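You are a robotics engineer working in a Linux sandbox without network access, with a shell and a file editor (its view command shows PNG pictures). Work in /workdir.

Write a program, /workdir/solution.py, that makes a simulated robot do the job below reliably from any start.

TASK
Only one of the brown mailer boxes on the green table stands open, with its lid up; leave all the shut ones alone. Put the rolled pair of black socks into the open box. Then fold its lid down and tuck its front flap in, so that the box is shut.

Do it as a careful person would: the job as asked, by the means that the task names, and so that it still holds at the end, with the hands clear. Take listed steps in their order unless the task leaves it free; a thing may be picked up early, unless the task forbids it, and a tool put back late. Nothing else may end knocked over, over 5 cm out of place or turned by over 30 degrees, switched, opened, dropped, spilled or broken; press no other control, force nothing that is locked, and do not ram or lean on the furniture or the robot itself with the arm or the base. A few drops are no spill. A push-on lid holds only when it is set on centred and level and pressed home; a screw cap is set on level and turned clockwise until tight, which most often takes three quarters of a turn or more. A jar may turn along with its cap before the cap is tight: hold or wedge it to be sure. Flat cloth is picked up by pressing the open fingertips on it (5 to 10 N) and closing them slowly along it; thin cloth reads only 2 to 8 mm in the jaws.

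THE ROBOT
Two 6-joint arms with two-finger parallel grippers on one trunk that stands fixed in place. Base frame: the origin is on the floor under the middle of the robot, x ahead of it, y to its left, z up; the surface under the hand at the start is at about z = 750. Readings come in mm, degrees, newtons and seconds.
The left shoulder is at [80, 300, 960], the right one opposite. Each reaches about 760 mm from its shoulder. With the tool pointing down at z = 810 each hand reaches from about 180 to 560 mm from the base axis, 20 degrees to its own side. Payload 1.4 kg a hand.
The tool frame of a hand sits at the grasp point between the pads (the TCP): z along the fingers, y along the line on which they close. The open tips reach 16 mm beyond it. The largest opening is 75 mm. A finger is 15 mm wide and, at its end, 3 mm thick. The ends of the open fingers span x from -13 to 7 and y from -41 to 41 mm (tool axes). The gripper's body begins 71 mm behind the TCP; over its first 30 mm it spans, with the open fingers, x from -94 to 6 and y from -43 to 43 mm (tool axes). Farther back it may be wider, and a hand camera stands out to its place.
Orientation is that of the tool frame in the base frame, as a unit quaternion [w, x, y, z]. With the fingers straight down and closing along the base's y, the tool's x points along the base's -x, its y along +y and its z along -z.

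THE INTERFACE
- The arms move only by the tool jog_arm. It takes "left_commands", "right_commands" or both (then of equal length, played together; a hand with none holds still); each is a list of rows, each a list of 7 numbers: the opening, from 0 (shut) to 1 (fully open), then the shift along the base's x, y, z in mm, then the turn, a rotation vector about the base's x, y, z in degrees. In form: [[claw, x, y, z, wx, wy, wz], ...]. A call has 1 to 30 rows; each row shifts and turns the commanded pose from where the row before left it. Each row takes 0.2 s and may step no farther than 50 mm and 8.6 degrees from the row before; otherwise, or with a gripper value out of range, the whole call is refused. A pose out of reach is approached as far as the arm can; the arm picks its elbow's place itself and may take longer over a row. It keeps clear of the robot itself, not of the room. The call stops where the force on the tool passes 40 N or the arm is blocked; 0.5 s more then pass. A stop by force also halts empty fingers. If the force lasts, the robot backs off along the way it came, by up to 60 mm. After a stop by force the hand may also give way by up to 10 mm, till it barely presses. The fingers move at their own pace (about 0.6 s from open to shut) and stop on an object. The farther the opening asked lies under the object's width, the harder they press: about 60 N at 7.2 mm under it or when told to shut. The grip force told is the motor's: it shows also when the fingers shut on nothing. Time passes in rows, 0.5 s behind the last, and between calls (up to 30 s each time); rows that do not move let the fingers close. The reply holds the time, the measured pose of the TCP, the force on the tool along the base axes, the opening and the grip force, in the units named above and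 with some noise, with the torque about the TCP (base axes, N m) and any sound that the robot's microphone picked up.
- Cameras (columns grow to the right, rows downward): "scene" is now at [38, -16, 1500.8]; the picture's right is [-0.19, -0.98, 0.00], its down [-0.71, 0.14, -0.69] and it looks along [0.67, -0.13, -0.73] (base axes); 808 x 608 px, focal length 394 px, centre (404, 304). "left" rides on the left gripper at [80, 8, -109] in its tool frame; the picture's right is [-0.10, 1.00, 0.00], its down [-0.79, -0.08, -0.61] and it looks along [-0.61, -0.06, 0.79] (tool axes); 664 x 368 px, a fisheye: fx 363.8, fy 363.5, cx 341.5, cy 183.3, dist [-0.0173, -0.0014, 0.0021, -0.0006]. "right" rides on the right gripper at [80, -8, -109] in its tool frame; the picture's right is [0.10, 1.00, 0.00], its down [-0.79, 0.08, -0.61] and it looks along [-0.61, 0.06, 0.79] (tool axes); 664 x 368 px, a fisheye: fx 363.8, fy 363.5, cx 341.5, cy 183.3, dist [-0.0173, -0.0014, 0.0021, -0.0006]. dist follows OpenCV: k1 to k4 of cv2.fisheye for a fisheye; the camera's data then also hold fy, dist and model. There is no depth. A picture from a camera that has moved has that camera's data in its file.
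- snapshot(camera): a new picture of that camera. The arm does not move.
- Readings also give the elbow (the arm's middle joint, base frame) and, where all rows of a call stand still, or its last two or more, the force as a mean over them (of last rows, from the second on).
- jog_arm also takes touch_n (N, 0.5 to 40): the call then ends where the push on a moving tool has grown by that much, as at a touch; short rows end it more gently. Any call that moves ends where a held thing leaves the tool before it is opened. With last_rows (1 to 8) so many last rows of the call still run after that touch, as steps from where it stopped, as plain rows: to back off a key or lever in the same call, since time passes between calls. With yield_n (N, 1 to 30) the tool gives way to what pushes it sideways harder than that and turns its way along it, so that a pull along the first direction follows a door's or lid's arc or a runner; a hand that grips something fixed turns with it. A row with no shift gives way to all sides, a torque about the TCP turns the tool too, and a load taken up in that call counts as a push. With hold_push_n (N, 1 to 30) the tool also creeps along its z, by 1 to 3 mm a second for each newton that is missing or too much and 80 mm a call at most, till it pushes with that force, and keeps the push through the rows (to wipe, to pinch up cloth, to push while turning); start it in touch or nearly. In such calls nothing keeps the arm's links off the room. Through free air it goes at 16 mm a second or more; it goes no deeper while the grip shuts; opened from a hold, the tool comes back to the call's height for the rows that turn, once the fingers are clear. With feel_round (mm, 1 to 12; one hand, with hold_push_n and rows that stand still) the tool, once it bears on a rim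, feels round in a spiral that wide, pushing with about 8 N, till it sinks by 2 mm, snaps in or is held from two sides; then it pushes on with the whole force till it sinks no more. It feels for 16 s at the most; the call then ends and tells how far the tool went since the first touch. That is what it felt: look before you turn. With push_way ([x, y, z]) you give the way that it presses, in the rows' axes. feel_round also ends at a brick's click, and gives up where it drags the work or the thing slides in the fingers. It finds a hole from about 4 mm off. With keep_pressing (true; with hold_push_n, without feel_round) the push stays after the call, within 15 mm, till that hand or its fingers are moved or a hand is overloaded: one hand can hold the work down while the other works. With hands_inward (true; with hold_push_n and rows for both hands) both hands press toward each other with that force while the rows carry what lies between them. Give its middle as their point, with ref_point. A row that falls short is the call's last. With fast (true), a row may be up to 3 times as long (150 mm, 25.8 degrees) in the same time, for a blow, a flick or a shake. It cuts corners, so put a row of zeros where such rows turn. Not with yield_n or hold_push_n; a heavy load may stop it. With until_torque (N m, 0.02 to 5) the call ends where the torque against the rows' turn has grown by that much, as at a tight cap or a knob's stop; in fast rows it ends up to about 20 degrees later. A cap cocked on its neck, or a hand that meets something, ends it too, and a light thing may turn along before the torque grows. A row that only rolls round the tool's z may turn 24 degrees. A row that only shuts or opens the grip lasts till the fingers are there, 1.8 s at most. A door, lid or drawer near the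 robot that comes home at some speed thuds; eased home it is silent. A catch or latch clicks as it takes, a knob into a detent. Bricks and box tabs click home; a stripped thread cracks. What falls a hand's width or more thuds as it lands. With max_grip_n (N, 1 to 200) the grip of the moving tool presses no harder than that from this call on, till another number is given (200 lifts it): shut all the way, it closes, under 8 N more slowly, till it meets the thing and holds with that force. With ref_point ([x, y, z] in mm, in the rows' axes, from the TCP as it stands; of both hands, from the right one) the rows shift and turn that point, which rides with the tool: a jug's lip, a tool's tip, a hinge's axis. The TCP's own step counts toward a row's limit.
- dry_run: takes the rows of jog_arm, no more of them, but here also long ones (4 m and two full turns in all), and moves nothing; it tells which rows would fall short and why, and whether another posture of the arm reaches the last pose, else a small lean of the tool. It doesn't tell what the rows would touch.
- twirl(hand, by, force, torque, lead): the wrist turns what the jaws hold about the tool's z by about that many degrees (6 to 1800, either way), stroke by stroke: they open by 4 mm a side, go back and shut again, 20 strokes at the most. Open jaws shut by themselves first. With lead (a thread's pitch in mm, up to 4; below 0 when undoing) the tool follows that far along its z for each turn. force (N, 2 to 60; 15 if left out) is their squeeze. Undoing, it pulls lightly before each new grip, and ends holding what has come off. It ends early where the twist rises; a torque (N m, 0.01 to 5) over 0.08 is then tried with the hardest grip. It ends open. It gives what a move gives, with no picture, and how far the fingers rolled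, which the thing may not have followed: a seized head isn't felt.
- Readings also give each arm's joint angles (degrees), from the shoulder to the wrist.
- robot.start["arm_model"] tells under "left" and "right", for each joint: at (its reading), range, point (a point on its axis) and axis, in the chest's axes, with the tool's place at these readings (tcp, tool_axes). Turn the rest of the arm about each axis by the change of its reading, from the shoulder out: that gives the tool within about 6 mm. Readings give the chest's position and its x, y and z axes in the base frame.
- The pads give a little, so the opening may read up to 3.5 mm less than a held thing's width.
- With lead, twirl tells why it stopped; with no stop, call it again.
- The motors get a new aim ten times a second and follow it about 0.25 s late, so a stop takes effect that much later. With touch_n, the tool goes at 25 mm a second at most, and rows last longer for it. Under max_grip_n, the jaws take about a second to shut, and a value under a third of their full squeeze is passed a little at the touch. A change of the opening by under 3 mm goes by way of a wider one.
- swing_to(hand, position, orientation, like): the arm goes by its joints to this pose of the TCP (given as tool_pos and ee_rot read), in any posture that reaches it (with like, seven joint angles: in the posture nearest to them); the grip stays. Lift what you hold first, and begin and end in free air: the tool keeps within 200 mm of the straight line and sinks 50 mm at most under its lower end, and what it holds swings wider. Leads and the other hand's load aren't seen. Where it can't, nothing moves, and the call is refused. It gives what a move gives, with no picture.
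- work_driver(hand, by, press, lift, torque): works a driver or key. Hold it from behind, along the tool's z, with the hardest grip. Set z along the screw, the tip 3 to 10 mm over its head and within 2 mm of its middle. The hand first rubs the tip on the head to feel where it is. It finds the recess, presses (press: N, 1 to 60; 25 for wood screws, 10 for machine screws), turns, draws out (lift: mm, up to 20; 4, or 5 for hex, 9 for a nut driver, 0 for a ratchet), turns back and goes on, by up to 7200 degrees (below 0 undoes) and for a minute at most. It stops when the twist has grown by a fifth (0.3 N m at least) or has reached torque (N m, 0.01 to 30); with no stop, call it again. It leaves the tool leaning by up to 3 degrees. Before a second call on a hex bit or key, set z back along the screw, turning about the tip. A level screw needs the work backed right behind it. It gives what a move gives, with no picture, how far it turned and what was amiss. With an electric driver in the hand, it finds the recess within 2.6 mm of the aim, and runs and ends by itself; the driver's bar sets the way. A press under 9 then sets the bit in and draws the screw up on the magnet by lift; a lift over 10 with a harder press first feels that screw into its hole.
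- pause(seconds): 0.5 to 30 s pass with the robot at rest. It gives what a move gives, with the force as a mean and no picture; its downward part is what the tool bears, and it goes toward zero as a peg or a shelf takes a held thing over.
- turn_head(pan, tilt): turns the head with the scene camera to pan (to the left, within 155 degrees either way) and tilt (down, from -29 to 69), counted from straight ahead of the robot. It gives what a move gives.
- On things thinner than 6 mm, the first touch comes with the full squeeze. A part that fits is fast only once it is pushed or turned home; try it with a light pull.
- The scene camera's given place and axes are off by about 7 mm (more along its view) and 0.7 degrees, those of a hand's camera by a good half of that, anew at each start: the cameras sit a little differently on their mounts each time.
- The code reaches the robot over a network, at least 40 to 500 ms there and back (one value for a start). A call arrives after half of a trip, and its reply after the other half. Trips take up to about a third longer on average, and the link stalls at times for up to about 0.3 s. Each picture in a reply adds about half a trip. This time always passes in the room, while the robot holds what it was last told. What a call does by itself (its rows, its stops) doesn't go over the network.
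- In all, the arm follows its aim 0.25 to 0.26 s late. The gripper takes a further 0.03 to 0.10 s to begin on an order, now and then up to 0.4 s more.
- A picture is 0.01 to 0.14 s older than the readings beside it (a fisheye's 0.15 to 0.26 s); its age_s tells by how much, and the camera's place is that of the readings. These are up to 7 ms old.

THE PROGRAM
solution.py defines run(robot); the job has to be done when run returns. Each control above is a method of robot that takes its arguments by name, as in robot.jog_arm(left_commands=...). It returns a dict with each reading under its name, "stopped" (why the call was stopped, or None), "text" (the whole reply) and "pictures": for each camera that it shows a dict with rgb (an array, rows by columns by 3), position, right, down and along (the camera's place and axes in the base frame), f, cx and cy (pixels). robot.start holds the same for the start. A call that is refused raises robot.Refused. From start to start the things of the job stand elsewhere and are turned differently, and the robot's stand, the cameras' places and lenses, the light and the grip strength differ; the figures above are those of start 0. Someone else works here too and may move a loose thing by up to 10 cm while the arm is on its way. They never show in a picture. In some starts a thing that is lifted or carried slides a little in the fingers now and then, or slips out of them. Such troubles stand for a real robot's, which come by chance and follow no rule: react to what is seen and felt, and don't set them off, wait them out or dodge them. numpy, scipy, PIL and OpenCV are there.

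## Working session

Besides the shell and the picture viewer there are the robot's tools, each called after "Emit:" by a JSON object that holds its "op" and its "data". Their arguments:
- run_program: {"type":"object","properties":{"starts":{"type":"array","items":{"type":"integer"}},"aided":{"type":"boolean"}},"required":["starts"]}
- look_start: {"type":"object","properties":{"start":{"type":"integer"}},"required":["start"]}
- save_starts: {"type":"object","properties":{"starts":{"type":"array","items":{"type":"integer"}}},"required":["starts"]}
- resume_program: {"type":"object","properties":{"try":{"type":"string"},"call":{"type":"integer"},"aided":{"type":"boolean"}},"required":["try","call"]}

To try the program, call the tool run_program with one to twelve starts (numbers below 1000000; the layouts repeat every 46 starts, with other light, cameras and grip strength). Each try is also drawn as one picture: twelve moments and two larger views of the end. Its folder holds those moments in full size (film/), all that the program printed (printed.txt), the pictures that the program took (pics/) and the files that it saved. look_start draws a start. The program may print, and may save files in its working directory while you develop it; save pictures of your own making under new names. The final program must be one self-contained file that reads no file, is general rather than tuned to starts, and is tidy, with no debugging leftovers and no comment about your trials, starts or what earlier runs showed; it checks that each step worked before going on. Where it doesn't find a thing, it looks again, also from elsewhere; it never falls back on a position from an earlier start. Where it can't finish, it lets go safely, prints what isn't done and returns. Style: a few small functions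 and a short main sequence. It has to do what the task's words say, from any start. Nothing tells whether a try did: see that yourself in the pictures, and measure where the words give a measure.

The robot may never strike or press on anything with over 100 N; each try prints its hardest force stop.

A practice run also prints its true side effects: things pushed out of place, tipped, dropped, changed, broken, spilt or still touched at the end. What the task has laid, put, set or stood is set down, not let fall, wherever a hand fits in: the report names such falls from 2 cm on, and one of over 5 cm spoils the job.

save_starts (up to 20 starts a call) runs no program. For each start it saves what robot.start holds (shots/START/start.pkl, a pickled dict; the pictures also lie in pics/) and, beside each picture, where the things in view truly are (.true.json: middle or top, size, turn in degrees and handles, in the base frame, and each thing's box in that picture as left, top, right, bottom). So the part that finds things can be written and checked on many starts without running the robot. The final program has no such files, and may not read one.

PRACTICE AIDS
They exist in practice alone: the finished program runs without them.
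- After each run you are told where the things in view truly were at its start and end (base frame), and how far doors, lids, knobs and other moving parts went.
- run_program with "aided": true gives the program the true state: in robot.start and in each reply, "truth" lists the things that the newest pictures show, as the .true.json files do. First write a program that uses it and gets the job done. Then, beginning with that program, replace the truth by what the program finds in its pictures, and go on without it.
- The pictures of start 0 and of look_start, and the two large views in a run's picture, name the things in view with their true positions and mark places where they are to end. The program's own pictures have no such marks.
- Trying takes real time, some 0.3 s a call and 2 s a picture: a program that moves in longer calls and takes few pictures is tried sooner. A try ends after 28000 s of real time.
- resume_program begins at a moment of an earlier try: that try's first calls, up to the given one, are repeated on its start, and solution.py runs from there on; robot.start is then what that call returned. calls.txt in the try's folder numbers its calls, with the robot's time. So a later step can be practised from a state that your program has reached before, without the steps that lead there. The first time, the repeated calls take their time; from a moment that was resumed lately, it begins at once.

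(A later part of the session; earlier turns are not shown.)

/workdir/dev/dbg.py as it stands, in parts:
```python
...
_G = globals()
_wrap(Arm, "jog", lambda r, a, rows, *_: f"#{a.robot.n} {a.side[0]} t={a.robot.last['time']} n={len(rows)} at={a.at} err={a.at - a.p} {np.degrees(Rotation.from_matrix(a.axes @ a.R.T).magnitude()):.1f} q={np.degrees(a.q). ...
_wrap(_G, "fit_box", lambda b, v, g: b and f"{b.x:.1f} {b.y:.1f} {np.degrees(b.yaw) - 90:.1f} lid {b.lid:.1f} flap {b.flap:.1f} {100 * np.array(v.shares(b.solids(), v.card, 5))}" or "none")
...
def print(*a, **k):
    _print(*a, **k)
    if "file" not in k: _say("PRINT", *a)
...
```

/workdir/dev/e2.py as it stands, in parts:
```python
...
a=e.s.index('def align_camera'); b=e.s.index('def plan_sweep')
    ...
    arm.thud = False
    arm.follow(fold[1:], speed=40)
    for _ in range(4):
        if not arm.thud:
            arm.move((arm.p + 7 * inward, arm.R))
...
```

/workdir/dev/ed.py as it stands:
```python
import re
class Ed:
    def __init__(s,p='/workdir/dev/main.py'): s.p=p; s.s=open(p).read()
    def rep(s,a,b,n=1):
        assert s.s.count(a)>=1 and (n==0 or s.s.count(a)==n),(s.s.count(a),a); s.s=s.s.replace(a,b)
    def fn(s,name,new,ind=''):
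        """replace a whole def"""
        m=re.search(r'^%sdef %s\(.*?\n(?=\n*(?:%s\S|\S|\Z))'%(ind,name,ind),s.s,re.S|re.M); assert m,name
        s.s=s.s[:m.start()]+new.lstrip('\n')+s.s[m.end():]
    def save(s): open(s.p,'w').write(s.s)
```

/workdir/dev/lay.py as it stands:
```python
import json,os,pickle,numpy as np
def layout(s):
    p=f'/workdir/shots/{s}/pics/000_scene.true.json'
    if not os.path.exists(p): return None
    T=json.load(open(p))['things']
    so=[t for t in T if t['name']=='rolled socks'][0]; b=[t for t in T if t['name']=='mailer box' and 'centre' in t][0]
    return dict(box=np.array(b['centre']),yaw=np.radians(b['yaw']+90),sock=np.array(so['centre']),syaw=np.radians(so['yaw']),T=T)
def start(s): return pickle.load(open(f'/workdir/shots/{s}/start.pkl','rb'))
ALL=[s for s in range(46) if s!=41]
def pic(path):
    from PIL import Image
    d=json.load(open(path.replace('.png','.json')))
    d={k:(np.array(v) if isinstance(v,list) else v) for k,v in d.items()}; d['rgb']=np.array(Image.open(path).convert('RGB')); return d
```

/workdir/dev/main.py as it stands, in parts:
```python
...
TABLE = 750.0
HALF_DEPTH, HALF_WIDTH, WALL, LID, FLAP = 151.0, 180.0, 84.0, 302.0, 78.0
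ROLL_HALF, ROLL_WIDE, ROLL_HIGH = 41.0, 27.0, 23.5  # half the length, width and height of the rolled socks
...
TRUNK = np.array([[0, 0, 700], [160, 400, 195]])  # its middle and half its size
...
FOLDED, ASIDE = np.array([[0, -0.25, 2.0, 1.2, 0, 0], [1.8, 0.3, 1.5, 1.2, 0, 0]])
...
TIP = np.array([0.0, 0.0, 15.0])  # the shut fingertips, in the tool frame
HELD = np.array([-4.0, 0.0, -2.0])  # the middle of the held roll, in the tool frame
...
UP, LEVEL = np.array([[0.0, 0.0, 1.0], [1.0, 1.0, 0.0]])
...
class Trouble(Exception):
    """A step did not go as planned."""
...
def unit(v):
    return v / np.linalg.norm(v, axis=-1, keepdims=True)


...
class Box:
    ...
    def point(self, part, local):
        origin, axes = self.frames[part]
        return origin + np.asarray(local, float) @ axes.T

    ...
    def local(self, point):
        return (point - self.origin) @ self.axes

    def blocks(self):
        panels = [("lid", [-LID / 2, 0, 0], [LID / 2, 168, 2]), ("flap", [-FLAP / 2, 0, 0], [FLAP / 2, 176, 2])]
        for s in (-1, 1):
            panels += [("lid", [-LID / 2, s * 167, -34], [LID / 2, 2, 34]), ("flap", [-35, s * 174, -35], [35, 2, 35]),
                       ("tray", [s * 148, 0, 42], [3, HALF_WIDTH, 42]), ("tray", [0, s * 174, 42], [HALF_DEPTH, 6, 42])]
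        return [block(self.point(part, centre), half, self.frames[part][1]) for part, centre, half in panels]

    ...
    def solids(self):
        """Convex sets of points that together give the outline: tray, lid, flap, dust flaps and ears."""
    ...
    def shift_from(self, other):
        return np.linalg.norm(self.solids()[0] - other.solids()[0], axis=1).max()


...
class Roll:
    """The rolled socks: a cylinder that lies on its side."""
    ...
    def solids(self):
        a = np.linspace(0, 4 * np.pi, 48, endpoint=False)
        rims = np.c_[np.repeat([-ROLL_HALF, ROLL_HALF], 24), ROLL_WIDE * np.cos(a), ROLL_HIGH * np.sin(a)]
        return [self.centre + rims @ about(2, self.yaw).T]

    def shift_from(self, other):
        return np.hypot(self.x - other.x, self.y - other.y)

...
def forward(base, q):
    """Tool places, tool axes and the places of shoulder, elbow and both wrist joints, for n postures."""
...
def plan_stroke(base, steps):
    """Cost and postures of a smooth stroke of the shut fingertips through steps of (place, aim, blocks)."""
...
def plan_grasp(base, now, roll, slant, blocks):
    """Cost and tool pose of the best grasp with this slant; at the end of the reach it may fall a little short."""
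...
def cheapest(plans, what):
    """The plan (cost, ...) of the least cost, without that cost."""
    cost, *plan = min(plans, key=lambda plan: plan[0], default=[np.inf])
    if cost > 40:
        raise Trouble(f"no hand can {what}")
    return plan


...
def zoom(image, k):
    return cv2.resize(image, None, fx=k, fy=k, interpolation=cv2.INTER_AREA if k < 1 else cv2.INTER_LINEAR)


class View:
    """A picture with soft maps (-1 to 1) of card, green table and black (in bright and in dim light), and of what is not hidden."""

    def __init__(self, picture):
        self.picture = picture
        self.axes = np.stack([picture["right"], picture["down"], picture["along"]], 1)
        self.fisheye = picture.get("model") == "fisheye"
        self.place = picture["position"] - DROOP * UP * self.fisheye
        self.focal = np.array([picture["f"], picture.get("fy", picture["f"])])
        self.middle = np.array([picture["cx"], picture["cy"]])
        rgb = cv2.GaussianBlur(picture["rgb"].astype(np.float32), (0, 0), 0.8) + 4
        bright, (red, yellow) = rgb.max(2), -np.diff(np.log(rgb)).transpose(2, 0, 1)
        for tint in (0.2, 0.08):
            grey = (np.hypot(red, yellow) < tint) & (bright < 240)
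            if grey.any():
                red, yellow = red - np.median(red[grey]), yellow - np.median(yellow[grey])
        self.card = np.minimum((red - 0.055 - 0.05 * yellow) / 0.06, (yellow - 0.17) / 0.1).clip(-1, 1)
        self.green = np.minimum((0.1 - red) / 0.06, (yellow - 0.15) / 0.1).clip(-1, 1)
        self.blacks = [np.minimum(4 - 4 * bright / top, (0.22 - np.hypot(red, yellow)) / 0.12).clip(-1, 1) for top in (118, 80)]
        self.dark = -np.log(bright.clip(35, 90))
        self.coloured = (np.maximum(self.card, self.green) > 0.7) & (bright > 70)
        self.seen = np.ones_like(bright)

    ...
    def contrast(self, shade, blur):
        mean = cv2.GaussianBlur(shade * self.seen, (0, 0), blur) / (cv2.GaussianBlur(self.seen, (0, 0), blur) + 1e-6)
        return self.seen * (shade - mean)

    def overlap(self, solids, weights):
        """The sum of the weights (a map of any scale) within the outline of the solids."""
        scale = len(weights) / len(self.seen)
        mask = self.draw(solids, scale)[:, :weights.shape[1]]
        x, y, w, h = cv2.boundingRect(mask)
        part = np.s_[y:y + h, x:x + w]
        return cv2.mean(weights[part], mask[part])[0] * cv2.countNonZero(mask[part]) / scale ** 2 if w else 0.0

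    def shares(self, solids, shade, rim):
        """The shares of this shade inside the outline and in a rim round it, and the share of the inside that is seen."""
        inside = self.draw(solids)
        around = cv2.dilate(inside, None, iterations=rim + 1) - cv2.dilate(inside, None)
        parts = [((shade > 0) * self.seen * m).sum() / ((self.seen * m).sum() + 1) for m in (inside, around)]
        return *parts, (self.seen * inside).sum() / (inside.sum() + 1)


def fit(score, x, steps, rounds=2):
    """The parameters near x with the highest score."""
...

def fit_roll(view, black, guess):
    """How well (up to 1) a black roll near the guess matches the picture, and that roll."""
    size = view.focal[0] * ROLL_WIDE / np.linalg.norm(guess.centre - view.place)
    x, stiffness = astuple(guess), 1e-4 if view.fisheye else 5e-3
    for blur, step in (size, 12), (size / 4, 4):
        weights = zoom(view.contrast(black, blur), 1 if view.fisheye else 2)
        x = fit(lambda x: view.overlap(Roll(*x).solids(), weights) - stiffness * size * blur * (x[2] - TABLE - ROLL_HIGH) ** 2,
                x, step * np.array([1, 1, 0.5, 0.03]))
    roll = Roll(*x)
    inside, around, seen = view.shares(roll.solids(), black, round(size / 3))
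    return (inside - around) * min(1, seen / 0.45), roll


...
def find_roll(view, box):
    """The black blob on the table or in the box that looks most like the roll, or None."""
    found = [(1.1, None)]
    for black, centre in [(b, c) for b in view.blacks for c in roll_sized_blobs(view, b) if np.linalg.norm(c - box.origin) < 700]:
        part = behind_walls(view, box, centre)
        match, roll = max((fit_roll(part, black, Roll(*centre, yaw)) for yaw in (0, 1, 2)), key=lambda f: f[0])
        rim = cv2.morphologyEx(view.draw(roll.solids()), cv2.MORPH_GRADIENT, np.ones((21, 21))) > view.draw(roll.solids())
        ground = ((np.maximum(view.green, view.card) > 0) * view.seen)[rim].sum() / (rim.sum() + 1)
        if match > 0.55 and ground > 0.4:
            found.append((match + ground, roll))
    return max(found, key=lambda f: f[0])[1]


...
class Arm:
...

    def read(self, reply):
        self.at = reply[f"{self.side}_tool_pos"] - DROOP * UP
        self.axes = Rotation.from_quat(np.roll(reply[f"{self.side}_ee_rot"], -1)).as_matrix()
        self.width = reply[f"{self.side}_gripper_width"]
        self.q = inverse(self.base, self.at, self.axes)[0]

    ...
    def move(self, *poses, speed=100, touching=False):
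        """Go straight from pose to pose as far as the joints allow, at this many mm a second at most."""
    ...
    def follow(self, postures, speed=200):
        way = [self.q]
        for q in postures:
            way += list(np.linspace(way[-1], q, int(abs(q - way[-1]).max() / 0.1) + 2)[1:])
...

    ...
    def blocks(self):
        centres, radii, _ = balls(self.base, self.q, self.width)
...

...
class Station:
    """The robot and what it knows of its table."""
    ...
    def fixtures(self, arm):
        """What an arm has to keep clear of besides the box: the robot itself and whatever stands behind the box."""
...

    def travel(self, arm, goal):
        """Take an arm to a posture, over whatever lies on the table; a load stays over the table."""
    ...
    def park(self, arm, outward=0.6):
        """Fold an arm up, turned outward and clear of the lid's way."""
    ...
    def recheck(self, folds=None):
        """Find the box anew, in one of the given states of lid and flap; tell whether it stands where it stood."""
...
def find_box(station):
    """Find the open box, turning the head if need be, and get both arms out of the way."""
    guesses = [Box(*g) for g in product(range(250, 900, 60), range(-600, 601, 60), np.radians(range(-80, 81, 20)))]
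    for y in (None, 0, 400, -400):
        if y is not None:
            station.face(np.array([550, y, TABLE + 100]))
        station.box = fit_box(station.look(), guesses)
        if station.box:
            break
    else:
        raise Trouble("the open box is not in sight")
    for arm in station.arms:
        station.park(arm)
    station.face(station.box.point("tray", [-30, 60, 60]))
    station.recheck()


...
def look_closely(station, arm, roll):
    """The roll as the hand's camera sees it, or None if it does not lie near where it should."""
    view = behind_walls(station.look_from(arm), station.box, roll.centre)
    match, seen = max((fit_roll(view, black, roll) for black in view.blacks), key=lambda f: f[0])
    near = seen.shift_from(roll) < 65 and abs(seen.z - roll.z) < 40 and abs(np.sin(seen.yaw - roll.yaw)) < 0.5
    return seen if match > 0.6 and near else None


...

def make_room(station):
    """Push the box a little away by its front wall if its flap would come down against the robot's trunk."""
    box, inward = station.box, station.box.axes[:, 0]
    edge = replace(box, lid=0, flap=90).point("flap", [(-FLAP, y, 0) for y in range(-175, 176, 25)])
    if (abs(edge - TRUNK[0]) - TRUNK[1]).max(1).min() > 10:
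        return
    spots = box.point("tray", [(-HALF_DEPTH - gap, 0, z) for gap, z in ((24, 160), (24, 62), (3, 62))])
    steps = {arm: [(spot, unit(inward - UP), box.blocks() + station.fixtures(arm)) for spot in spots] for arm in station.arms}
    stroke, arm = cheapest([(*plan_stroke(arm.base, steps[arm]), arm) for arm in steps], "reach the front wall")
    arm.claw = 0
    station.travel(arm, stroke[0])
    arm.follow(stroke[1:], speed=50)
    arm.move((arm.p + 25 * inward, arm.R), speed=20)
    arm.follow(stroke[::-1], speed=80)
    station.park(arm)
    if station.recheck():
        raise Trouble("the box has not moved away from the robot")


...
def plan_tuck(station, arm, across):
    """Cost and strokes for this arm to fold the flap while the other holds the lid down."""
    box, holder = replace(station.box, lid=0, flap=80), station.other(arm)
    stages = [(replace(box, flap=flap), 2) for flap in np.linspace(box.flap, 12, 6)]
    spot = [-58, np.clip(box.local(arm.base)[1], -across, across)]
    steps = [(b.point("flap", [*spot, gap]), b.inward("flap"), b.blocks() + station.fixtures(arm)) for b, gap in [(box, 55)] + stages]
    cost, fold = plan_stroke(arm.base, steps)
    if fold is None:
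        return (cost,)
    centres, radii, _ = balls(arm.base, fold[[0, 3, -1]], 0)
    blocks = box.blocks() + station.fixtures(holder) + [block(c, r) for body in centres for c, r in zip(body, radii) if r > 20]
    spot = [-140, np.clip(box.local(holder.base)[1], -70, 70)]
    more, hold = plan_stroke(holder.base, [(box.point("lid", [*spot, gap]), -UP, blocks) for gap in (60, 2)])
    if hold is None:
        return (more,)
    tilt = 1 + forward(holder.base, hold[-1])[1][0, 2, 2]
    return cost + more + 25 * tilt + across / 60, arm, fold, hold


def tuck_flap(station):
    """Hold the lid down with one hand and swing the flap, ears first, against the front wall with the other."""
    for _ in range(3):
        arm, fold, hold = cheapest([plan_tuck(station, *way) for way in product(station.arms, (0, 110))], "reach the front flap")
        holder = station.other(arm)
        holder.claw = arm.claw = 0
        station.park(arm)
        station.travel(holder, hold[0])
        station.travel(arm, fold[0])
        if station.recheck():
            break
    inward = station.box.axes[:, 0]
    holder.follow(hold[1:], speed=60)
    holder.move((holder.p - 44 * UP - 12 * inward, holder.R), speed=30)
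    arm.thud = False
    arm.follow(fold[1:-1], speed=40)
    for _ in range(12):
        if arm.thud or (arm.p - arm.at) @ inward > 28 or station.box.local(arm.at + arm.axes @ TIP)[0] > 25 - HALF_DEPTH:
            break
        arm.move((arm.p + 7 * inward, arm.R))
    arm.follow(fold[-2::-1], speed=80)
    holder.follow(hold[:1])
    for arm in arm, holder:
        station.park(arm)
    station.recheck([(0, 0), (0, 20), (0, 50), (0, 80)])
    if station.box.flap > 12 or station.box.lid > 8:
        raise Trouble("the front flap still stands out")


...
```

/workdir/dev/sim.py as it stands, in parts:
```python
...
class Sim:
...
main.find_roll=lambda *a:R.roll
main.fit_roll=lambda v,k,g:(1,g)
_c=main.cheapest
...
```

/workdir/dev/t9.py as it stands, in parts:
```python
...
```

```bash
cd /workdir/dev; cp main.py v3.py; cat > e15.py <<'E'
from ed import *
e=Ed()
e.rep('''        self.blacks = [np.minimum(4 - 4 * bright / top, (0.22 - np.hypot(red, yellow)) / 0.12).clip(-1, 1) for top in (118, 80)]
''','''        colourless = (0.16 - np.hypot(red, yellow) * bright / (bright + 30)) / 0.09
        self.blacks = [np.minimum(4 - 4 * bright / top, colourless).clip(-1, 1) for top in (150, 115, 80)]
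''')
e.rep('black (in bright and in dim light)','black (for three levels of light)')
e.fn('fit_roll','''def fit_roll(view, black, guess, steady=0):
    """How well (up to 1) a black roll near the guess matches the picture, and that roll; steady holds its yaw back."""
    size = view.focal[0] * ROLL_WIDE / np.linalg.norm(guess.centre - view.place)
    x, usual = astuple(guess), [0, 0, TABLE + ROLL_HIGH, guess.yaw]
    stiffness = size * np.array([0, 0, 1e-4 if view.fisheye else 5e-3, steady])
    for blur, step in (size, 12), (size / 4, 4):
        weights = zoom(view.contrast(black, blur), 1 if view.fisheye else 2)
        x = fit(lambda x: view.overlap(Roll(*x).solids(), weights) - blur * stiffness @ (x - usual) ** 2,
                x, step * np.array([1, 1, 0.5, 0.03]))
    roll = Roll(*x)
    inside, around, seen = view.shares(roll.solids(), black, round(size / 3))
    return (inside - around) * min(1, seen / 0.45), roll
''')
e.rep('fit_roll(view, black, roll) for black','fit_roll(view, black, roll, steady=3) for black')
e.rep('''    def read(self, reply):
''','''    def read(self, reply):
        self.reply = reply
''')
e.fn('make_room','''def push_box(station, way):
    """Push against the middle of the front wall over this many mm."""
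    box, inward = station.box, station.box.axes[:, 0]
    spots = box.point("tray", [(-HALF_DEPTH - gap, 0, z) for gap, z in ((24, 160), (24, 62), (3, 62))])
    steps = {arm: [(spot, unit(inward - UP), box.blocks() + station.fixtures(arm)) for spot in spots] for arm in station.arms}
    stroke, arm = cheapest([(*plan_stroke(arm.base, steps[arm]), arm) for arm in steps], "reach the front wall")
    arm.claw = 0
    station.travel(arm, stroke[0])
    arm.follow(stroke[1:], speed=50)
    arm.move((arm.p + way * inward, arm.R), speed=20)
    arm.follow(stroke[::-1], speed=80)
    station.park(arm)
    station.recheck()


def make_room(station):
    """Push the box a little away if its flap would come down against the robot's trunk."""
    first = station.box
    edge = replace(first, lid=0, flap=90).point("flap", [-FLAP, 0, 0])
    way = need = 30 - max(0, *(abs(edge - TRUNK[0]) - TRUNK[1]))
    for _ in range(4):
        before = station.box
        if before.shift_from(first) > need - 7:
            return
        push_box(station, way)
        way += need - station.box.shift_from(first) - station.box.shift_from(before)
    raise Trouble("the box has not moved away from the robot")
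''')
e.rep('np.linspace(box.flap, 12, 6)','np.linspace(box.flap, 0, 6)')
e.rep('''def tuck_flap(station):''','''def press_home(box, arm, holder):
    """Push on in short steps until the flap thuds home or no longer gains on the hand that rides on the lid."""
    inward, gaps = box.axes[:, 0], [np.inf, np.inf]
    for _ in range(7):
        holder.read(arm.reply)
        gaps.append((holder.at - arm.at) @ inward)
        if arm.thud or gaps[-3] - gaps[-1] < 4 or box.local(arm.at + arm.axes @ TIP)[0] > 15 - HALF_DEPTH:
            return
        arm.move((arm.p + 7 * inward, arm.R))


def tuck_flap(station):''')
e.rep('''    inward = station.box.axes[:, 0]
    holder.follow''','''    holder.follow''')
e.rep('44 * UP - 12 * inward','44 * UP - 12 * station.box.axes[:, 0]')
e.rep('''    arm.follow(fold[1:-1], speed=40)
    for _ in range(12):
        if arm.thud or (arm.p - arm.at) @ inward > 28 or station.box.local(arm.at + arm.axes @ TIP)[0] > 25 - HALF_DEPTH:
            break
        arm.move((arm.p + 7 * inward, arm.R))
''','''    arm.follow(fold[1:], speed=40)
    press_home(station.box, arm, holder)
''')
e.rep('''    for arm in arm, holder:
        station.park(arm)
''','''    station.park(arm)
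    station.park(holder)
''')
e.rep('station.box.flap > 12 or','station.box.flap > (12 if arm.thud else 7) or')
e.save()
s=open('dbg.py').read()
s=s.replace("w={a.width} {_tell","w={a.width} {'o=' + str(a.robot.last['left_tool_pos' if a.sign < 0 else 'right_tool_pos']) if len(rows) == 1 else ''} {_tell")
open('dbg.py','w').write(s)
E
python3 e15.py; (OMP_NUM_THREADS=1 python3 t24.py s 2>&1 | tail -8 | cut -c1-600) & (OMP_NUM_THREADS=1 python3 t24.py 021 022 2>&1 | tail -12 | cut -c1-600); wait
```

```text
177 good: lowest match [(0.5, 0.92, 51, [653, 269]), (0.71, 0.99, 3, [703, 243]), (0.75, 0.92, 26, [746, 247]), (0.76, 1.0, 21, [649, 208])] lowest ground [(0.97, 0.72, 12, [271, 627]), (0.97, 0.72, 12, [271, 627]), (0.98, 0.72, 12, [271, 626]), (0.87, 0.72, 31, [667, 328])]
bad [(0.7, 0.61, 39, [981, 232]), (0.65, 0.5, 1, [363, -433]), (0.7, 0.49, 23, [326, 464]), (0.73, 0.44, 17, [331, 466])]
MISS 021_12/011 None
MISS 021_12/013 None
MISS 022_58/011 None
MISS 022_58/013 None
MISS 022_58/027 None
231 good: lowest match [(0.63, 0.99, '022_3/024', [714, 178]), (0.69, 0.99, '022_3/011', [703, 243]), (0.69, 0.99, '022_3/013', [704, 243]), (0.77, 0.85, '022_13/011', [307, 209])] lowest ground [(0.92, 0.8, '022_7/035', [814, 222]), (0.92, 0.8, '022_7/046', [814, 221]), (0.95, 0.8, '022_7/046', [812, 220]), (0.92, 0.8, '022_7/057', [814, 222])]
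bad [(0.58, 0.43, '022_1/024', [379, -449]), (0.58, 0.42, '022_1/064', [379, -450]), (0.6, 0.42, '022_1/070', [379, -450]), (0.57, 0.42, '022_1/011', [379, -451])]
```

```bash
cd /workdir/dev; sed -i 's/found = \[(1.1, None)\]/found = [(1.35, None)]/' main.py; sed -i 's/main.fit_roll=lambda v,k,g:/main.fit_roll=lambda v,k,g,**kw:/' sim.py; cat > t44.py <<'E'
from sim import *
import sim
sim.R=R=Sim(7,0); st=Station(R); st.box=R.box; arm=st.arms[0]
blocks=st.box.blocks()+st.fixtures(arm)
for ang in (0,30,45,60,90):
    o=[]
    for r in range(660,821,20):
        roll=Roll(60+r,300,773.5,np.radians(ang))
        c,p,Rm,sh,sl=min([(*plan_grasp(arm.base,FOLDED,roll,np.radians(s),blocks),s) for s in range(-48,49,6)],key=lambda a:a[0])
        short=(roll.centre-(sh+Rm@HELD))[0]
        o.append(f'{r}:{c:.0f}/s{short:.0f}/{sl}' if c<1e3 else f'{r}:-')
    print(ang,*o)
for r in range(720,800,10):
    spot=np.array([60+r,300,773.5]); back=np.array([-1.,0,0])
    c,s=plan_stroke(arm.base,[(spot+h*UP+d*back,-back,blocks) for h,d in ((70,0),(10,0),(10,80),(70,80))])
    print(r,round(c,1),s is not None and np.degrees(s[1]),s is not None and forward(arm.base,s[1])[1][0].T.ravel()*10)
E
OMP_NUM_THREADS=1 python3 t44.py 2>&1 | tail -20
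```

```text
0 660:1/s0/-42 680:1/s0/-48 700:6/s8/-48 720:10/s32/-48 740:16/s48/-48 760:- 780:- 800:- 820:-
30 660:1/s0/-42 680:1/s0/-48 700:2/s0/-48 720:4/s0/-48 740:8/s2/-48 760:13/s24/-48 780:18/s42/-48 800:33/s55/30 820:-
45 660:1/s0/-48 680:1/s0/-48 700:2/s0/-48 720:4/s0/-48 740:6/s0/-48 760:11/s13/-48 780:16/s35/-48 800:21/s53/-48 820:-
60 660:2/s0/-48 680:2/s0/-48 700:3/s0/-42 720:4/s0/-42 740:7/s4/-36 760:10/s15/-36 780:15/s38/-36 800:20/s55/-36 820:-
90 660:2/s0/-6 680:3/s0/-6 700:4/s0/-6 720:5/s3/-6 740:7/s9/-6 760:9/s13/-12 780:14/s37/-12 800:19/s53/-12 820:-
720 1.1 [ -4.3  74.7  54.2 -14.5  -7.   45.8] [-3.1  7.4 -6.   2.7  6.7  6.9  9.1  0.5 -4.1]
730 1.2 [ -4.2  78.   47.3 -10.8  -6.9  45.9] [-3.1  7.4 -6.   2.7  6.7  6.9  9.1  0.5 -4.1]
740 1.3 [ -2.5  78.9  51.4 -19.3   2.9  70.5] [-0.3  9.4 -3.3  3.7  3.2  8.7  9.3 -0.9 -3.6]
750 1.5 [  1.4  81.9  45.3 -17.8  -6.3 -62.2] [-0.4 -8.8 -4.7 -3.5  4.5 -8.2  9.3  1.3 -3.3]
760 1.7 [  1.4  86.4  35.7 -12.8  -6.3 -62.2] [-0.4 -8.8 -4.7 -3.5  4.5 -8.2  9.3  1.3 -3.3]
770 2.3 [ -0.5  91.3  31.9 -17.4  11.4  78.2] [ 1.4  9.6 -2.5  3.1  2.   9.3  9.4 -2.1 -2.6]
780 inf False False
790 inf False False
```

```bash
cd /workdir/dev; (OMP_NUM_THREADS=1 python3 sim.py 8 12 1 3 13 2 11 16 17 18 19 20 21 22 23 25 26 2>&1 | tail -20) & (OMP_NUM_THREADS=1 python3 sim.py 8 28 29 30 31 32 33 34 35 36 37 38 39 40 43 44 0 2>&1 | tail -20); wait; cat main.py dbg.py > ../solution.py
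```

```text
28  338 8s
29  341 8s
30  368 7s
31  324 8s
32  367 6s
33  323 9s
34  340 8s
35  351 8s
36  352 7s
37  334 6s
38  355 7s
39  347 6s
40  328 6s
43  (11, 'pick_up:733') 315 6s
44  375 6s
0  323 6s
12 re_flap 8.3 591 11s
1  376 7s
3  327 7s
13  345 10s
2  349 9s
11  364 7s
16  341 8s
17  318 8s
18  349 6s
19  344 6s
20  299 6s
21  304 6s
22  (9, 'find_box:646') 350 6s
23  350 8s
25  323 6s
26  325 6s
```

Emit:
{"op": "run_program", "data": {"starts": [7,12,11,16,17,18,19,20], "aided": true}}

```text
start 7: the program ran to its end; ended at 166 s after 71 calls; force stops 0; side effects: none; picture: runs/023_start7/film.png
truly, at the start (base frame, mm): rolled socks middle [755.0, 205.0, 780.0], turned -48.0 degrees; mailer box top [548.0, -180.0, 753.0], turned -135.0 degrees; mailer box lid middle [636.0, -269.0, 979.0], turned to 79.9 degrees (shut 0.0, open 112.0); front flap middle [610.0, -242.0, 1166.0], turned to 90.0 degrees (shut 0.0, open 90.0); dust flap middle [495.0, -364.0, 971.0], turned to 0.0 degrees (shut 0.0, open 60.0); bagged grey top middle [274.0, -544.0, 783.0], turned -136.0 degrees; bagged light blue top middle [252.0, -566.0, 798.0], turned -133.0 degrees; bagged black top middle [299.0, -559.0, 764.0], turned -137.0 degrees; mailer box middle [549.0, -181.0, 792.0], turned -135.0 degrees; bagged rainbow top middle [264.0, -634.0, 815.0], turned -138.0 degrees
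truly, at the end (base frame, mm): rolled socks middle [558.0, -163.0, 780.0]; mailer box lid middle [550.0, -181.0, 832.0], turned to -0.0 degrees (shut 0.0, open 112.0); front flap middle [445.0, -76.0, 793.0], turned to 0.1 degrees (shut 0.0, open 90.0); bagged light blue top middle [252.0, -566.0, 798.0], turned -133.0 degrees; bagged grey top middle [274.0, -544.0, 783.0], turned -136.0 degrees; bagged rainbow top middle [264.0, -634.0, 815.0], turned -138.0 degrees; bagged black top middle [299.0, -559.0, 764.0], turned -137.0 degrees; dust flap middle [433.0, -301.0, 798.0], turned to 1.0 degrees (shut 0.0, open 60.0); bagged orange sweatshirt middle [464.0, -718.0, 775.0], turned -138.0 degrees; bagged yellow top middle [440.0, -759.0, 797.0], turned -147.0 degrees
truly, parts that move: mailer box lid turns from 0 (shut) to 112 (open) degrees: 79.9 at the start, -0 to 79.9 on the way, -0 at the end; front flap turns from 0 (shut) to 90 (open) degrees: 90 at the start, 0.1 to 90 on the way, 0.1 at the end; dust flap turns from 0 (shut) to 60 (open) degrees: 0 at the start, 0 to 1 on the way, 1 at the end; dust flap turns from 0 (shut) to 60 (open) degrees: 0 at the start, 0 to 0 on the way, 0 at the end; dust flap turns from 0 (shut) to 60 (open) degrees: 0 at the start, 0 to 0.3 on the way, 0.3 at the end; front flap turns from 0 (shut) to 90 (open) degrees: 90 at the start, 90 to 90 on the way, 90 at the end; front flap turns from 0 (shut) to 90 (open) degrees: 0 at the start, 0 to 0 on the way, 0 at the end; dust flap turns from 0 (shut) to 60 (open) degrees: 0.1 at the start, 0.1 to 0.3 on the way, 0.3 at the end
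The socks are in the box and the box is shut.

start 12: the program ran to its end; ended at 264 s after 98 calls; force stops 0; side effects: none; picture: runs/023_start12/film.png
truly, at the start (base frame, mm): rolled socks middle [266.0, 616.0, 780.0], turned 162.0 degrees; mailer box top [383.0, 260.0, 753.0], turned -90.0 degrees; mailer box lid middle [508.0, 260.0, 979.0], turned to 79.9 degrees (shut 0.0, open 112.0); front flap middle [471.0, 260.0, 1166.0], turned to 90.0 degrees (shut 0.0, open 90.0); bagged light blue top middle [579.0, -222.0, 798.0], turned -88.0 degrees; bagged grey top middle [579.0, -191.0, 783.0], turned -91.0 degrees; bagged rainbow top middle [635.0, -262.0, 815.0], turned -93.0 degrees; bagged black top middle [607.0, -184.0, 764.0], turned -92.0 degrees; dust flap middle [475.0, 427.0, 971.0], turned to 0.0 degrees (shut 0.0, open 60.0); dust flap middle [475.0, 93.0, 971.0], turned to 0.0 degrees (shut 0.0, open 60.0); mailer box middle [384.0, 260.0, 792.0], turned -90.0 degrees; bagged navy top middle [617.0, 677.0, 782.0], turned -88.0 degrees; dress on a hanger middle [466.0, -728.0, 803.0], turned 89.0 degrees
truly, at the end (base frame, mm): rolled socks middle [396.0, 268.0, 780.0]; mailer box lid middle [417.0, 260.0, 832.0], turned to -0.0 degrees (shut 0.0, open 112.0); front flap middle [268.0, 262.0, 793.0], turned to 0.1 degrees (shut 0.0, open 90.0); dust flap middle [420.0, 428.0, 798.0], turned to 1.0 degrees (shut 0.0, open 60.0); mailer box middle [416.0, 260.0, 792.0], turned -90.0 degrees; dust flap middle [418.0, 93.0, 798.0], turned to 1.0 degrees (shut 0.0, open 60.0); dress on a hanger middle [466.0, -728.0, 803.0], turned 89.0 degrees; bagged light blue top middle [579.0, -222.0, 798.0], turned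 -88.0 degrees
truly, parts that move: mailer box lid turns from 0 (shut) to 112 (open) degrees: 79.9 at the start, -0 to 79.9 on the way, -0 at the end; front flap turns from 0 (shut) to 90 (open) degrees: 90 at the start, -0 to 90 on the way, 0.1 at the end; dust flap turns from 0 (shut) to 60 (open) degrees: 0 at the start, 0 to 0.3 on the way, 0.3 at the end; dust flap turns from 0 (shut) to 60 (open) degrees: 0 at the start, 0 to 0.3 on the way, 0.3 at the end; dust flap turns from 0 (shut) to 60 (open) degrees: 0 at the start, 0 to 0.7 on the way, 0.7 at the end; dust flap turns from 0 (shut) to 60 (open) degrees: 0.4 at the start, 0.4 to 0.4 on the way, 0.4 at the end; dust flap turns from 0 (shut) to 60 (open) degrees: 0.4 at the start, 0.4 to 0.4 on the way, 0.4 at the end; dust flap turns from 0 (shut) to 60 (open) degrees: 0.4 at the start, 0.4 to 0.4 on the way, 0.4 at the end
The socks are in the box and the box is shut.

start 11: the program ran to its end; ended at 186 s after 72 calls; force stops 0; side effects: none; picture: runs/023_start11/film.png
truly, at the start (base frame, mm): rolled socks middle [666.0, 127.0, 780.0], turned 172.0 degrees; mailer box top [569.0, -147.0, 753.0], turned -130.0 degrees; mailer box lid middle [665.0, -227.0, 979.0], turned to 79.9 degrees (shut 0.0, open 112.0); front flap middle [636.0, -203.0, 1166.0], turned to 90.0 degrees (shut 0.0, open 90.0); bagged grey top middle [310.0, -509.0, 783.0], turned -136.0 degrees; bagged light blue top middle [288.0, -530.0, 798.0], turned -133.0 degrees; dust flap middle [533.0, -335.0, 971.0], turned to 0.0 degrees (shut 0.0, open 60.0); bagged black top middle [334.0, -524.0, 764.0], turned -137.0 degrees; bagged rainbow top middle [300.0, -599.0, 815.0], turned -138.0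 degrees; mailer box middle [569.0, -148.0, 792.0], turned -130.0 degrees; bagged orange sweatshirt middle [499.0, -683.0, 775.0], turned -138.0 degrees
truly, at the end (base frame, mm): rolled socks middle [570.0, -106.0, 777.0]; mailer box lid middle [569.0, -147.0, 832.0], turned to -0.0 degrees (shut 0.0, open 112.0); front flap middle [455.0, -53.0, 793.0], turned to 0.1 degrees (shut 0.0, open 90.0); bagged light blue top middle [288.0, -530.0, 798.0], turned -133.0 degrees; bagged grey top middle [310.0, -509.0, 783.0], turned -136.0 degrees; bagged rainbow top middle [300.0, -599.0, 815.0], turned -138.0 degrees; bagged black top middle [334.0, -524.0, 764.0], turned -137.0 degrees; dust flap middle [464.0, -278.0, 798.0], turned to 0.8 degrees (shut 0.0, open 60.0); bagged yellow top middle [475.0, -724.0, 797.0], turned -147.0 degrees; bagged orange sweatshirt middle [499.0, -683.0, 775.0], turned -138.0 degrees
truly, parts that move: mailer box lid turns from 0 (shut) to 112 (open) degrees: 79.9 at the start, -0 to 79.9 on the way, -0 at the end; front flap turns from 0 (shut) to 90 (open) degrees: 90 at the start, 0.1 to 90 on the way, 0.1 at the end; dust flap turns from 0 (shut) to 60 (open) degrees: 0 at the start, 0 to 0.8 on the way, 0.8 at the end; dust flap turns from 0 (shut) to 60 (open) degrees: 0 at the start, 0 to 0.1 on the way, 0.1 at the end; dust flap turns from 0 (shut) to 60 (open) degrees: 0 at the start, 0 to 0.1 on the way, 0.1 at the end; front flap turns from 0 (shut) to 90 (open) degrees: 90 at the start, 90 to 90 on the way, 90 at the end; front flap turns from 0 (shut) to 90 (open) degrees: 0 at the start, 0 to 0 on the way, 0 at the end; dust flap turns from 0 (shut) to 60 (open) degrees: 0.1 at the start, 0.1 to 0.1 on the way,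 0.1 at the end
The socks are in the box and the box is shut.

start 16: the program ran to its end; ended at 159 s after 64 calls; force stops 0; side effects: none; picture: runs/023_start16/film.png
truly, at the start (base frame, mm): rolled socks middle [681.0, 122.0, 780.0], turned 85.0 degrees; mailer box top [550.0, -182.0, 753.0], turned -135.0 degrees; mailer box lid middle [638.0, -271.0, 979.0], turned to 79.9 degrees (shut 0.0, open 112.0); front flap middle [612.0, -244.0, 1166.0], turned to 90.0 degrees (shut 0.0, open 90.0); dust flap middle [497.0, -366.0, 971.0], turned to 0.0 degrees (shut 0.0, open 60.0); bagged grey top middle [274.0, -544.0, 783.0], turned -136.0 degrees; bagged light blue top middle [252.0, -566.0, 798.0], turned -133.0 degrees; bagged black top middle [299.0, -559.0, 764.0], turned -137.0 degrees; mailer box middle [551.0, -183.0, 792.0], turned -135.0 degrees; bagged rainbow top middle [264.0, -634.0, 815.0], turned -138.0 degrees
truly, at the end (base frame, mm): rolled socks middle [489.0, -220.0, 778.0]; mailer box lid middle [551.0, -183.0, 832.0], turned to -0.0 degrees (shut 0.0, open 112.0); front flap middle [446.0, -78.0, 793.0], turned to 0.2 degrees (shut 0.0, open 90.0); bagged light blue top middle [252.0, -566.0, 798.0], turned -133.0 degrees; bagged grey top middle [274.0, -544.0, 783.0], turned -136.0 degrees; bagged black top middle [299.0, -559.0, 764.0], turned -137.0 degrees; bagged rainbow top middle [264.0, -634.0, 815.0], turned -138.0 degrees; dust flap middle [434.0, -303.0, 798.0], turned to 0.9 degrees (shut 0.0, open 60.0); bagged orange sweatshirt middle [464.0, -718.0, 775.0], turned -138.0 degrees; bagged yellow top middle [440.0, -759.0, 797.0], turned -147.0 degrees; mailer box middle [551.0, -183.0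, 792.0], turned -135.0 degrees
truly, parts that move: mailer box lid turns from 0 (shut) to 112 (open) degrees: 79.9 at the start, -0 to 79.9 on the way, -0 at the end; front flap turns from 0 (shut) to 90 (open) degrees: 90 at the start, 0.2 to 90 on the way, 0.2 at the end; dust flap turns from 0 (shut) to 60 (open) degrees: 0 at the start, 0 to 0.9 on the way, 0.9 at the end; dust flap turns from 0 (shut) to 60 (open) degrees: 0 at the start, 0 to 0.1 on the way, 0.1 at the end; dust flap turns from 0 (shut) to 60 (open) degrees: 0 at the start, 0 to 0.2 on the way, 0.2 at the end; front flap turns from 0 (shut) to 90 (open) degrees: 90 at the start, 90 to 90 on the way, 90 at the end; front flap turns from 0 (shut) to 90 (open) degrees: 0 at the start, 0 to 0 on the way, 0 at the end; front flap turns from 0 (shut) to 90 (open) degrees: 90 at the start, 90 to 90 on the way, 90 at the end
The socks are in the box and the box is shut.

start 17: the program ran to its end; ended at 154 s after 72 calls; force stops 0; side effects: none; picture: runs/023_start17/film.png
truly, at the start (base frame, mm): rolled socks middle [326.0, 131.0, 780.0], turned -26.0 degrees; mailer box top [621.0, -13.0, 753.0], turned -46.0 degrees; mailer box lid middle [711.0, 74.0, 979.0], turned to 79.9 degrees (shut 0.0, open 112.0); front flap middle [684.0, 48.0, 1166.0], turned to 90.0 degrees (shut 0.0, open 90.0); bagged navy top middle [488.0, 455.0, 782.0], turned -43.0 degrees; dust flap middle [571.0, 172.0, 971.0], turned to 0.0 degrees (shut 0.0, open 60.0); bagged checked shirt middle [517.0, 504.0, 763.0], turned -44.0 degrees; mailer box middle [622.0, -12.0, 792.0], turned -46.0 degrees; front flap middle [663.0, 649.0, 877.0], turned to 0.0 degrees (shut 0.0, open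 90.0); front flap middle [661.0, 643.0, 961.0], turned to 0.0 degrees (shut 0.0, open 90.0); front flap middle [664.0, 647.0, 793.0], turned to 0.0 degrees (shut 0.0, open 90.0)
truly, at the end (base frame, mm): rolled socks middle [580.0, -12.0, 780.0]; mailer box lid middle [643.0, -13.0, 832.0], turned to -0.0 degrees (shut 0.0, open 112.0); front flap middle [536.0, -117.0, 793.0], turned to 0.1 degrees (shut 0.0, open 90.0); bagged navy top middle [488.0, 455.0, 782.0], turned -43.0 degrees; bagged checked shirt middle [517.0, 504.0, 763.0], turned -44.0 degrees
truly, parts that move: mailer box lid turns from 0 (shut) to 112 (open) degrees: 79.9 at the start, -0 to 79.9 on the way, -0 at the end; front flap turns from 0 (shut) to 90 (open) degrees: 90 at the start, 90 to 90 on the way, 90 at the end; dust flap turns from 0 (shut) to 60 (open) degrees: 0 at the start, 0 to 0.1 on the way, 0.1 at the end; front flap turns from 0 (shut) to 90 (open) degrees: 0 at the start, 0 to 0 on the way, 0 at the end; front flap turns from 0 (shut) to 90 (open) degrees: 0 at the start, 0 to 0 on the way, 0 at the end; front flap turns from 0 (shut) to 90 (open) degrees: 0 at the start, 0 to 0 on the way, 0 at the end; front flap turns from 0 (shut) to 90 (open) degrees: 0 at the start, 0 to 0 on the way, 0 at the end; front flap turns from 0 (shut) to 90 (open) degrees: 90 at the start, -0 to 90 on the way, 0.1 at the end
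The socks are in the box and the box is shut.

start 18: the program ran to its end; ended at 265 s after 123 calls; force stops 0; side effects: none; picture: runs/023_start18/film.png
truly, at the start (base frame, mm): rolled socks middle [773.0, 302.0, 780.0], turned -28.0 degrees; mailer box top [587.0, -78.0, 753.0], turned -135.0 degrees; mailer box lid middle [675.0, -166.0, 979.0], turned to 79.9 degrees (shut 0.0, open 112.0); front flap middle [649.0, -140.0, 1166.0], turned to 90.0 degrees (shut 0.0, open 90.0); bagged grey top middle [345.0, -473.0, 783.0], turned -136.0 degrees; bagged light blue top middle [323.0, -495.0, 798.0], turned -133.0 degrees; bagged black top middle [370.0, -488.0, 764.0], turned -137.0 degrees; dust flap middle [534.0, -261.0, 971.0], turned to 0.0 degrees (shut 0.0, open 60.0); bagged rainbow top middle [335.0, -563.0, 815.0], turned -138.0 degrees; mailer box middle [588.0, -78.0, 792.0], turned -135.0 degrees; bagged orange sweatshirt middle [534.0, -647.0, 775.0], turned -138.0 degrees; bagged yellow top middle [510.0, -688.0, 797.0], turned -147.0 degrees
truly, at the end (base frame, mm): rolled socks middle [860.0, 357.0, 775.0]; mailer box top [587.0, -78.0, 753.0], turned -135.0 degrees; mailer box lid middle [675.0, -166.0, 979.0], turned to 79.9 degrees (shut 0.0, open 112.0); front flap middle [649.0, -140.0, 1166.0], turned to 90.0 degrees (shut 0.0, open 90.0); bagged light blue top middle [323.0, -495.0, 798.0], turned -133.0 degrees; bagged grey top middle [345.0, -473.0, 783.0], turned -136.0 degrees; bagged rainbow top middle [335.0, -563.0, 815.0], turned -138.0 degrees; bagged black top middle [370.0, -488.0, 764.0], turned -137.0 degrees; dust flap middle [534.0, -261.0, 971.0], turned to 0.0 degrees (shut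 0.0, open 60.0); bagged yellow top middle [510.0, -688.0, 797.0], turned -147.0 degrees; bagged orange sweatshirt middle [534.0, -647.0, 775.0], turned -138.0 degrees
truly, parts that move: mailer box lid turns from 0 (shut) to 112 (open) degrees: 79.9 at the start, 79.9 to 79.9 on the way, 79.9 at the end; front flap turns from 0 (shut) to 90 (open) degrees: 90 at the start, 90 to 90 on the way, 90 at the end; dust flap turns from 0 (shut) to 60 (open) degrees: 0 at the start, 0 to 0 on the way, 0 at the end; dust flap turns from 0 (shut) to 60 (open) degrees: 0 at the start, 0 to 0 on the way, 0 at the end; dust flap turns from 0 (shut) to 60 (open) degrees: 0 at the start, 0 to 0 on the way, 0 at the end
stow_socks: the socks do not lie where they were seen
stow_socks: no hand can reach the socks
stow_socks: the socks do not lie where they were seen
stow_socks: no hand can reach the socks
stow_socks: no hand can reach the socks
stow_socks: no hand can take the socks to the box
Not done: stow socks, make room, fold lid, tuck flap

start 19: the program ran to its end; ended at 157 s after 66 calls; force stops 0; side effects: none; picture: runs/023_start19/film.png
truly, at the start (base frame, mm): rolled socks middle [700.0, 341.0, 780.0], turned -2.0 degrees; mailer box top [523.0, -13.0, 753.0], turned -135.0 degrees; mailer box lid middle [611.0, -102.0, 979.0], turned to 79.9 degrees (shut 0.0, open 112.0); front flap middle [584.0, -75.0, 1166.0], turned to 90.0 degrees (shut 0.0, open 90.0); dust flap middle [470.0, -197.0, 971.0], turned to 0.0 degrees (shut 0.0, open 60.0); bagged grey top middle [345.0, -473.0, 783.0], turned -136.0 degrees; bagged light blue top middle [323.0, -495.0, 798.0], turned -133.0 degrees; bagged black top middle [370.0, -488.0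, 764.0], turned -137.0 degrees; bagged rainbow top middle [335.0, -563.0, 815.0], turned -138.0 degrees; mailer box middle [523.0, -14.0, 792.0], turned -135.0 degrees; bagged orange sweatshirt middle [534.0, -647.0, 775.0], turned -138.0 degrees; bagged yellow top middle [510.0, -688.0, 797.0], turned -147.0 degrees; dust flap middle [706.0, 40.0, 971.0], turned to 0.0 degrees (shut 0.0, open 60.0)
truly, at the end (base frame, mm): rolled socks middle [563.0, -50.0, 777.0]; mailer box lid middle [524.0, -14.0, 832.0], turned to -0.0 degrees (shut 0.0, open 112.0); front flap middle [419.0, 91.0, 793.0], turned to 0.6 degrees (shut 0.0, open 90.0); bagged light blue top middle [323.0, -495.0, 798.0], turned -133.0 degrees; bagged grey top middle [345.0, -473.0, 783.0], turned -136.0 degrees; bagged rainbow top middle [335.0, -563.0, 815.0], turned -138.0 degrees; bagged black top middle [370.0, -488.0, 764.0], turned -137.0 degrees; dust flap middle [406.0, -134.0, 798.0], turned to 0.8 degrees (shut 0.0, open 60.0); bagged yellow top middle [510.0, -688.0, 797.0], turned -147.0 degrees; bagged orange sweatshirt middle [534.0, -647.0, 775.0], turned -138.0 degrees
truly, parts that move: mailer box lid turns from 0 (shut) to 112 (open) degrees: 79.9 at the start, -0 to 79.9 on the way, -0 at the end; front flap turns from 0 (shut) to 90 (open) degrees: 90 at the start, 0.5 to 90 on the way, 0.6 at the end; dust flap turns from 0 (shut) to 60 (open) degrees: 0 at the start, 0 to 0.2 on the way, 0.2 at the end; dust flap turns from 0 (shut) to 60 (open) degrees: 0 at the start, 0 to 0.1 on the way, 0.1 at the end; dust flap turns from 0 (shut) to 60 (open) degrees: 0 at the start, 0 to 0.8 on the way, 0.8 at the end; front flap turns from 0 (shut) to 90 (open) degrees: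 90 at the start, 90 to 90 on the way, 90 at the end; front flap turns from 0 (shut) to 90 (open) degrees: 0 at the start, 0 to 0 on the way, 0 at the end; front flap turns from 0 (shut) to 90 (open) degrees: 90 at the start, 90 to 90 on the way, 90 at the end
The socks are in the box and the box is shut.

start 20: the program ran to its end; ended at 175 s after 72 calls; force stops 0; side effects: none; picture: runs/023_start20/film.png
truly, at the start (base frame, mm): rolled socks middle [585.0, 198.0, 780.0], turned -14.0 degrees; mailer box top [501.0, -62.0, 753.0], turned -135.0 degrees; mailer box lid middle [589.0, -151.0, 979.0], turned to 79.9 degrees (shut 0.0, open 112.0); front flap middle [563.0, -124.0, 1166.0], turned to 90.0 degrees (shut 0.0, open 90.0); dust flap middle [448.0, -246.0, 971.0], turned to 0.0 degrees (shut 0.0, open 60.0); bagged grey top middle [310.0, -509.0, 783.0], turned -136.0 degrees; bagged light blue top middle [288.0, -530.0, 798.0], turned -133.0 degrees; bagged black top middle [334.0, -524.0, 764.0], turned -137.0 degrees; bagged rainbow top middle [300.0, -599.0, 815.0], turned -138.0 degrees; mailer box middle [501.0, -63.0, 792.0], turned -135.0 degrees; dust flap middle [684.0, -9.0, 971.0], turned to 0.0 degrees (shut 0.0, open 60.0); bagged orange sweatshirt middle [499.0, -683.0, 775.0], turned -138.0 degrees
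truly, at the end (base frame, mm): rolled socks middle [473.0, -24.0, 777.0]; mailer box lid middle [502.0, -63.0, 832.0], turned to -0.0 degrees (shut 0.0, open 112.0); front flap middle [397.0, 42.0, 793.0], turned to 0.6 degrees (shut 0.0, open 90.0); bagged light blue top middle [288.0, -530.0, 798.0], turned -133.0 degrees; bagged grey top middle [310.0, -509.0, 783.0], turned -136.0 degrees; bagged rainbow top middle [300.0, -599.0, 815.0], turned -138.0 degrees; bagged black top middle [334.0, -524.0, 764.0], turned -137.0 degrees; dust flap middle [385.0, -183.0, 798.0], turned to 0.9 degrees (shut 0.0, open 60.0); bagged yellow top middle [475.0, -724.0, 797.0], turned -147.0 degrees; bagged orange sweatshirt middle [499.0, -683.0, 775.0], turned -138.0 degrees
truly, parts that move: mailer box lid turns from 0 (shut) to 112 (open) degrees: 79.9 at the start, -0 to 79.9 on the way, -0 at the end; front flap turns from 0 (shut) to 90 (open) degrees: 90 at the start, 0.5 to 90 on the way, 0.6 at the end; dust flap turns from 0 (shut) to 60 (open) degrees: 0 at the start, 0 to 0.3 on the way, 0.3 at the end; dust flap turns from 0 (shut) to 60 (open) degrees: 0 at the start, 0 to 0.1 on the way, 0.1 at the end; dust flap turns from 0 (shut) to 60 (open) degrees: 0 at the start, 0 to 0.9 on the way, 0.9 at the end; dust flap turns from 0 (shut) to 60 (open) degrees: 0.2 at the start, 0.2 to 0.2 on the way, 0.2 at the end; dust flap turns from 0 (shut) to 60 (open) degrees: 0.3 at the start, 0.3 to 0.3 on the way, 0.3 at the end; dust flap turns from 0 (shut) to 60 (open) degrees: 0.4 at the start, 0.4 to 0.9 on the way, 0.9 at the end
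The socks are in the box and the box is shut.
```

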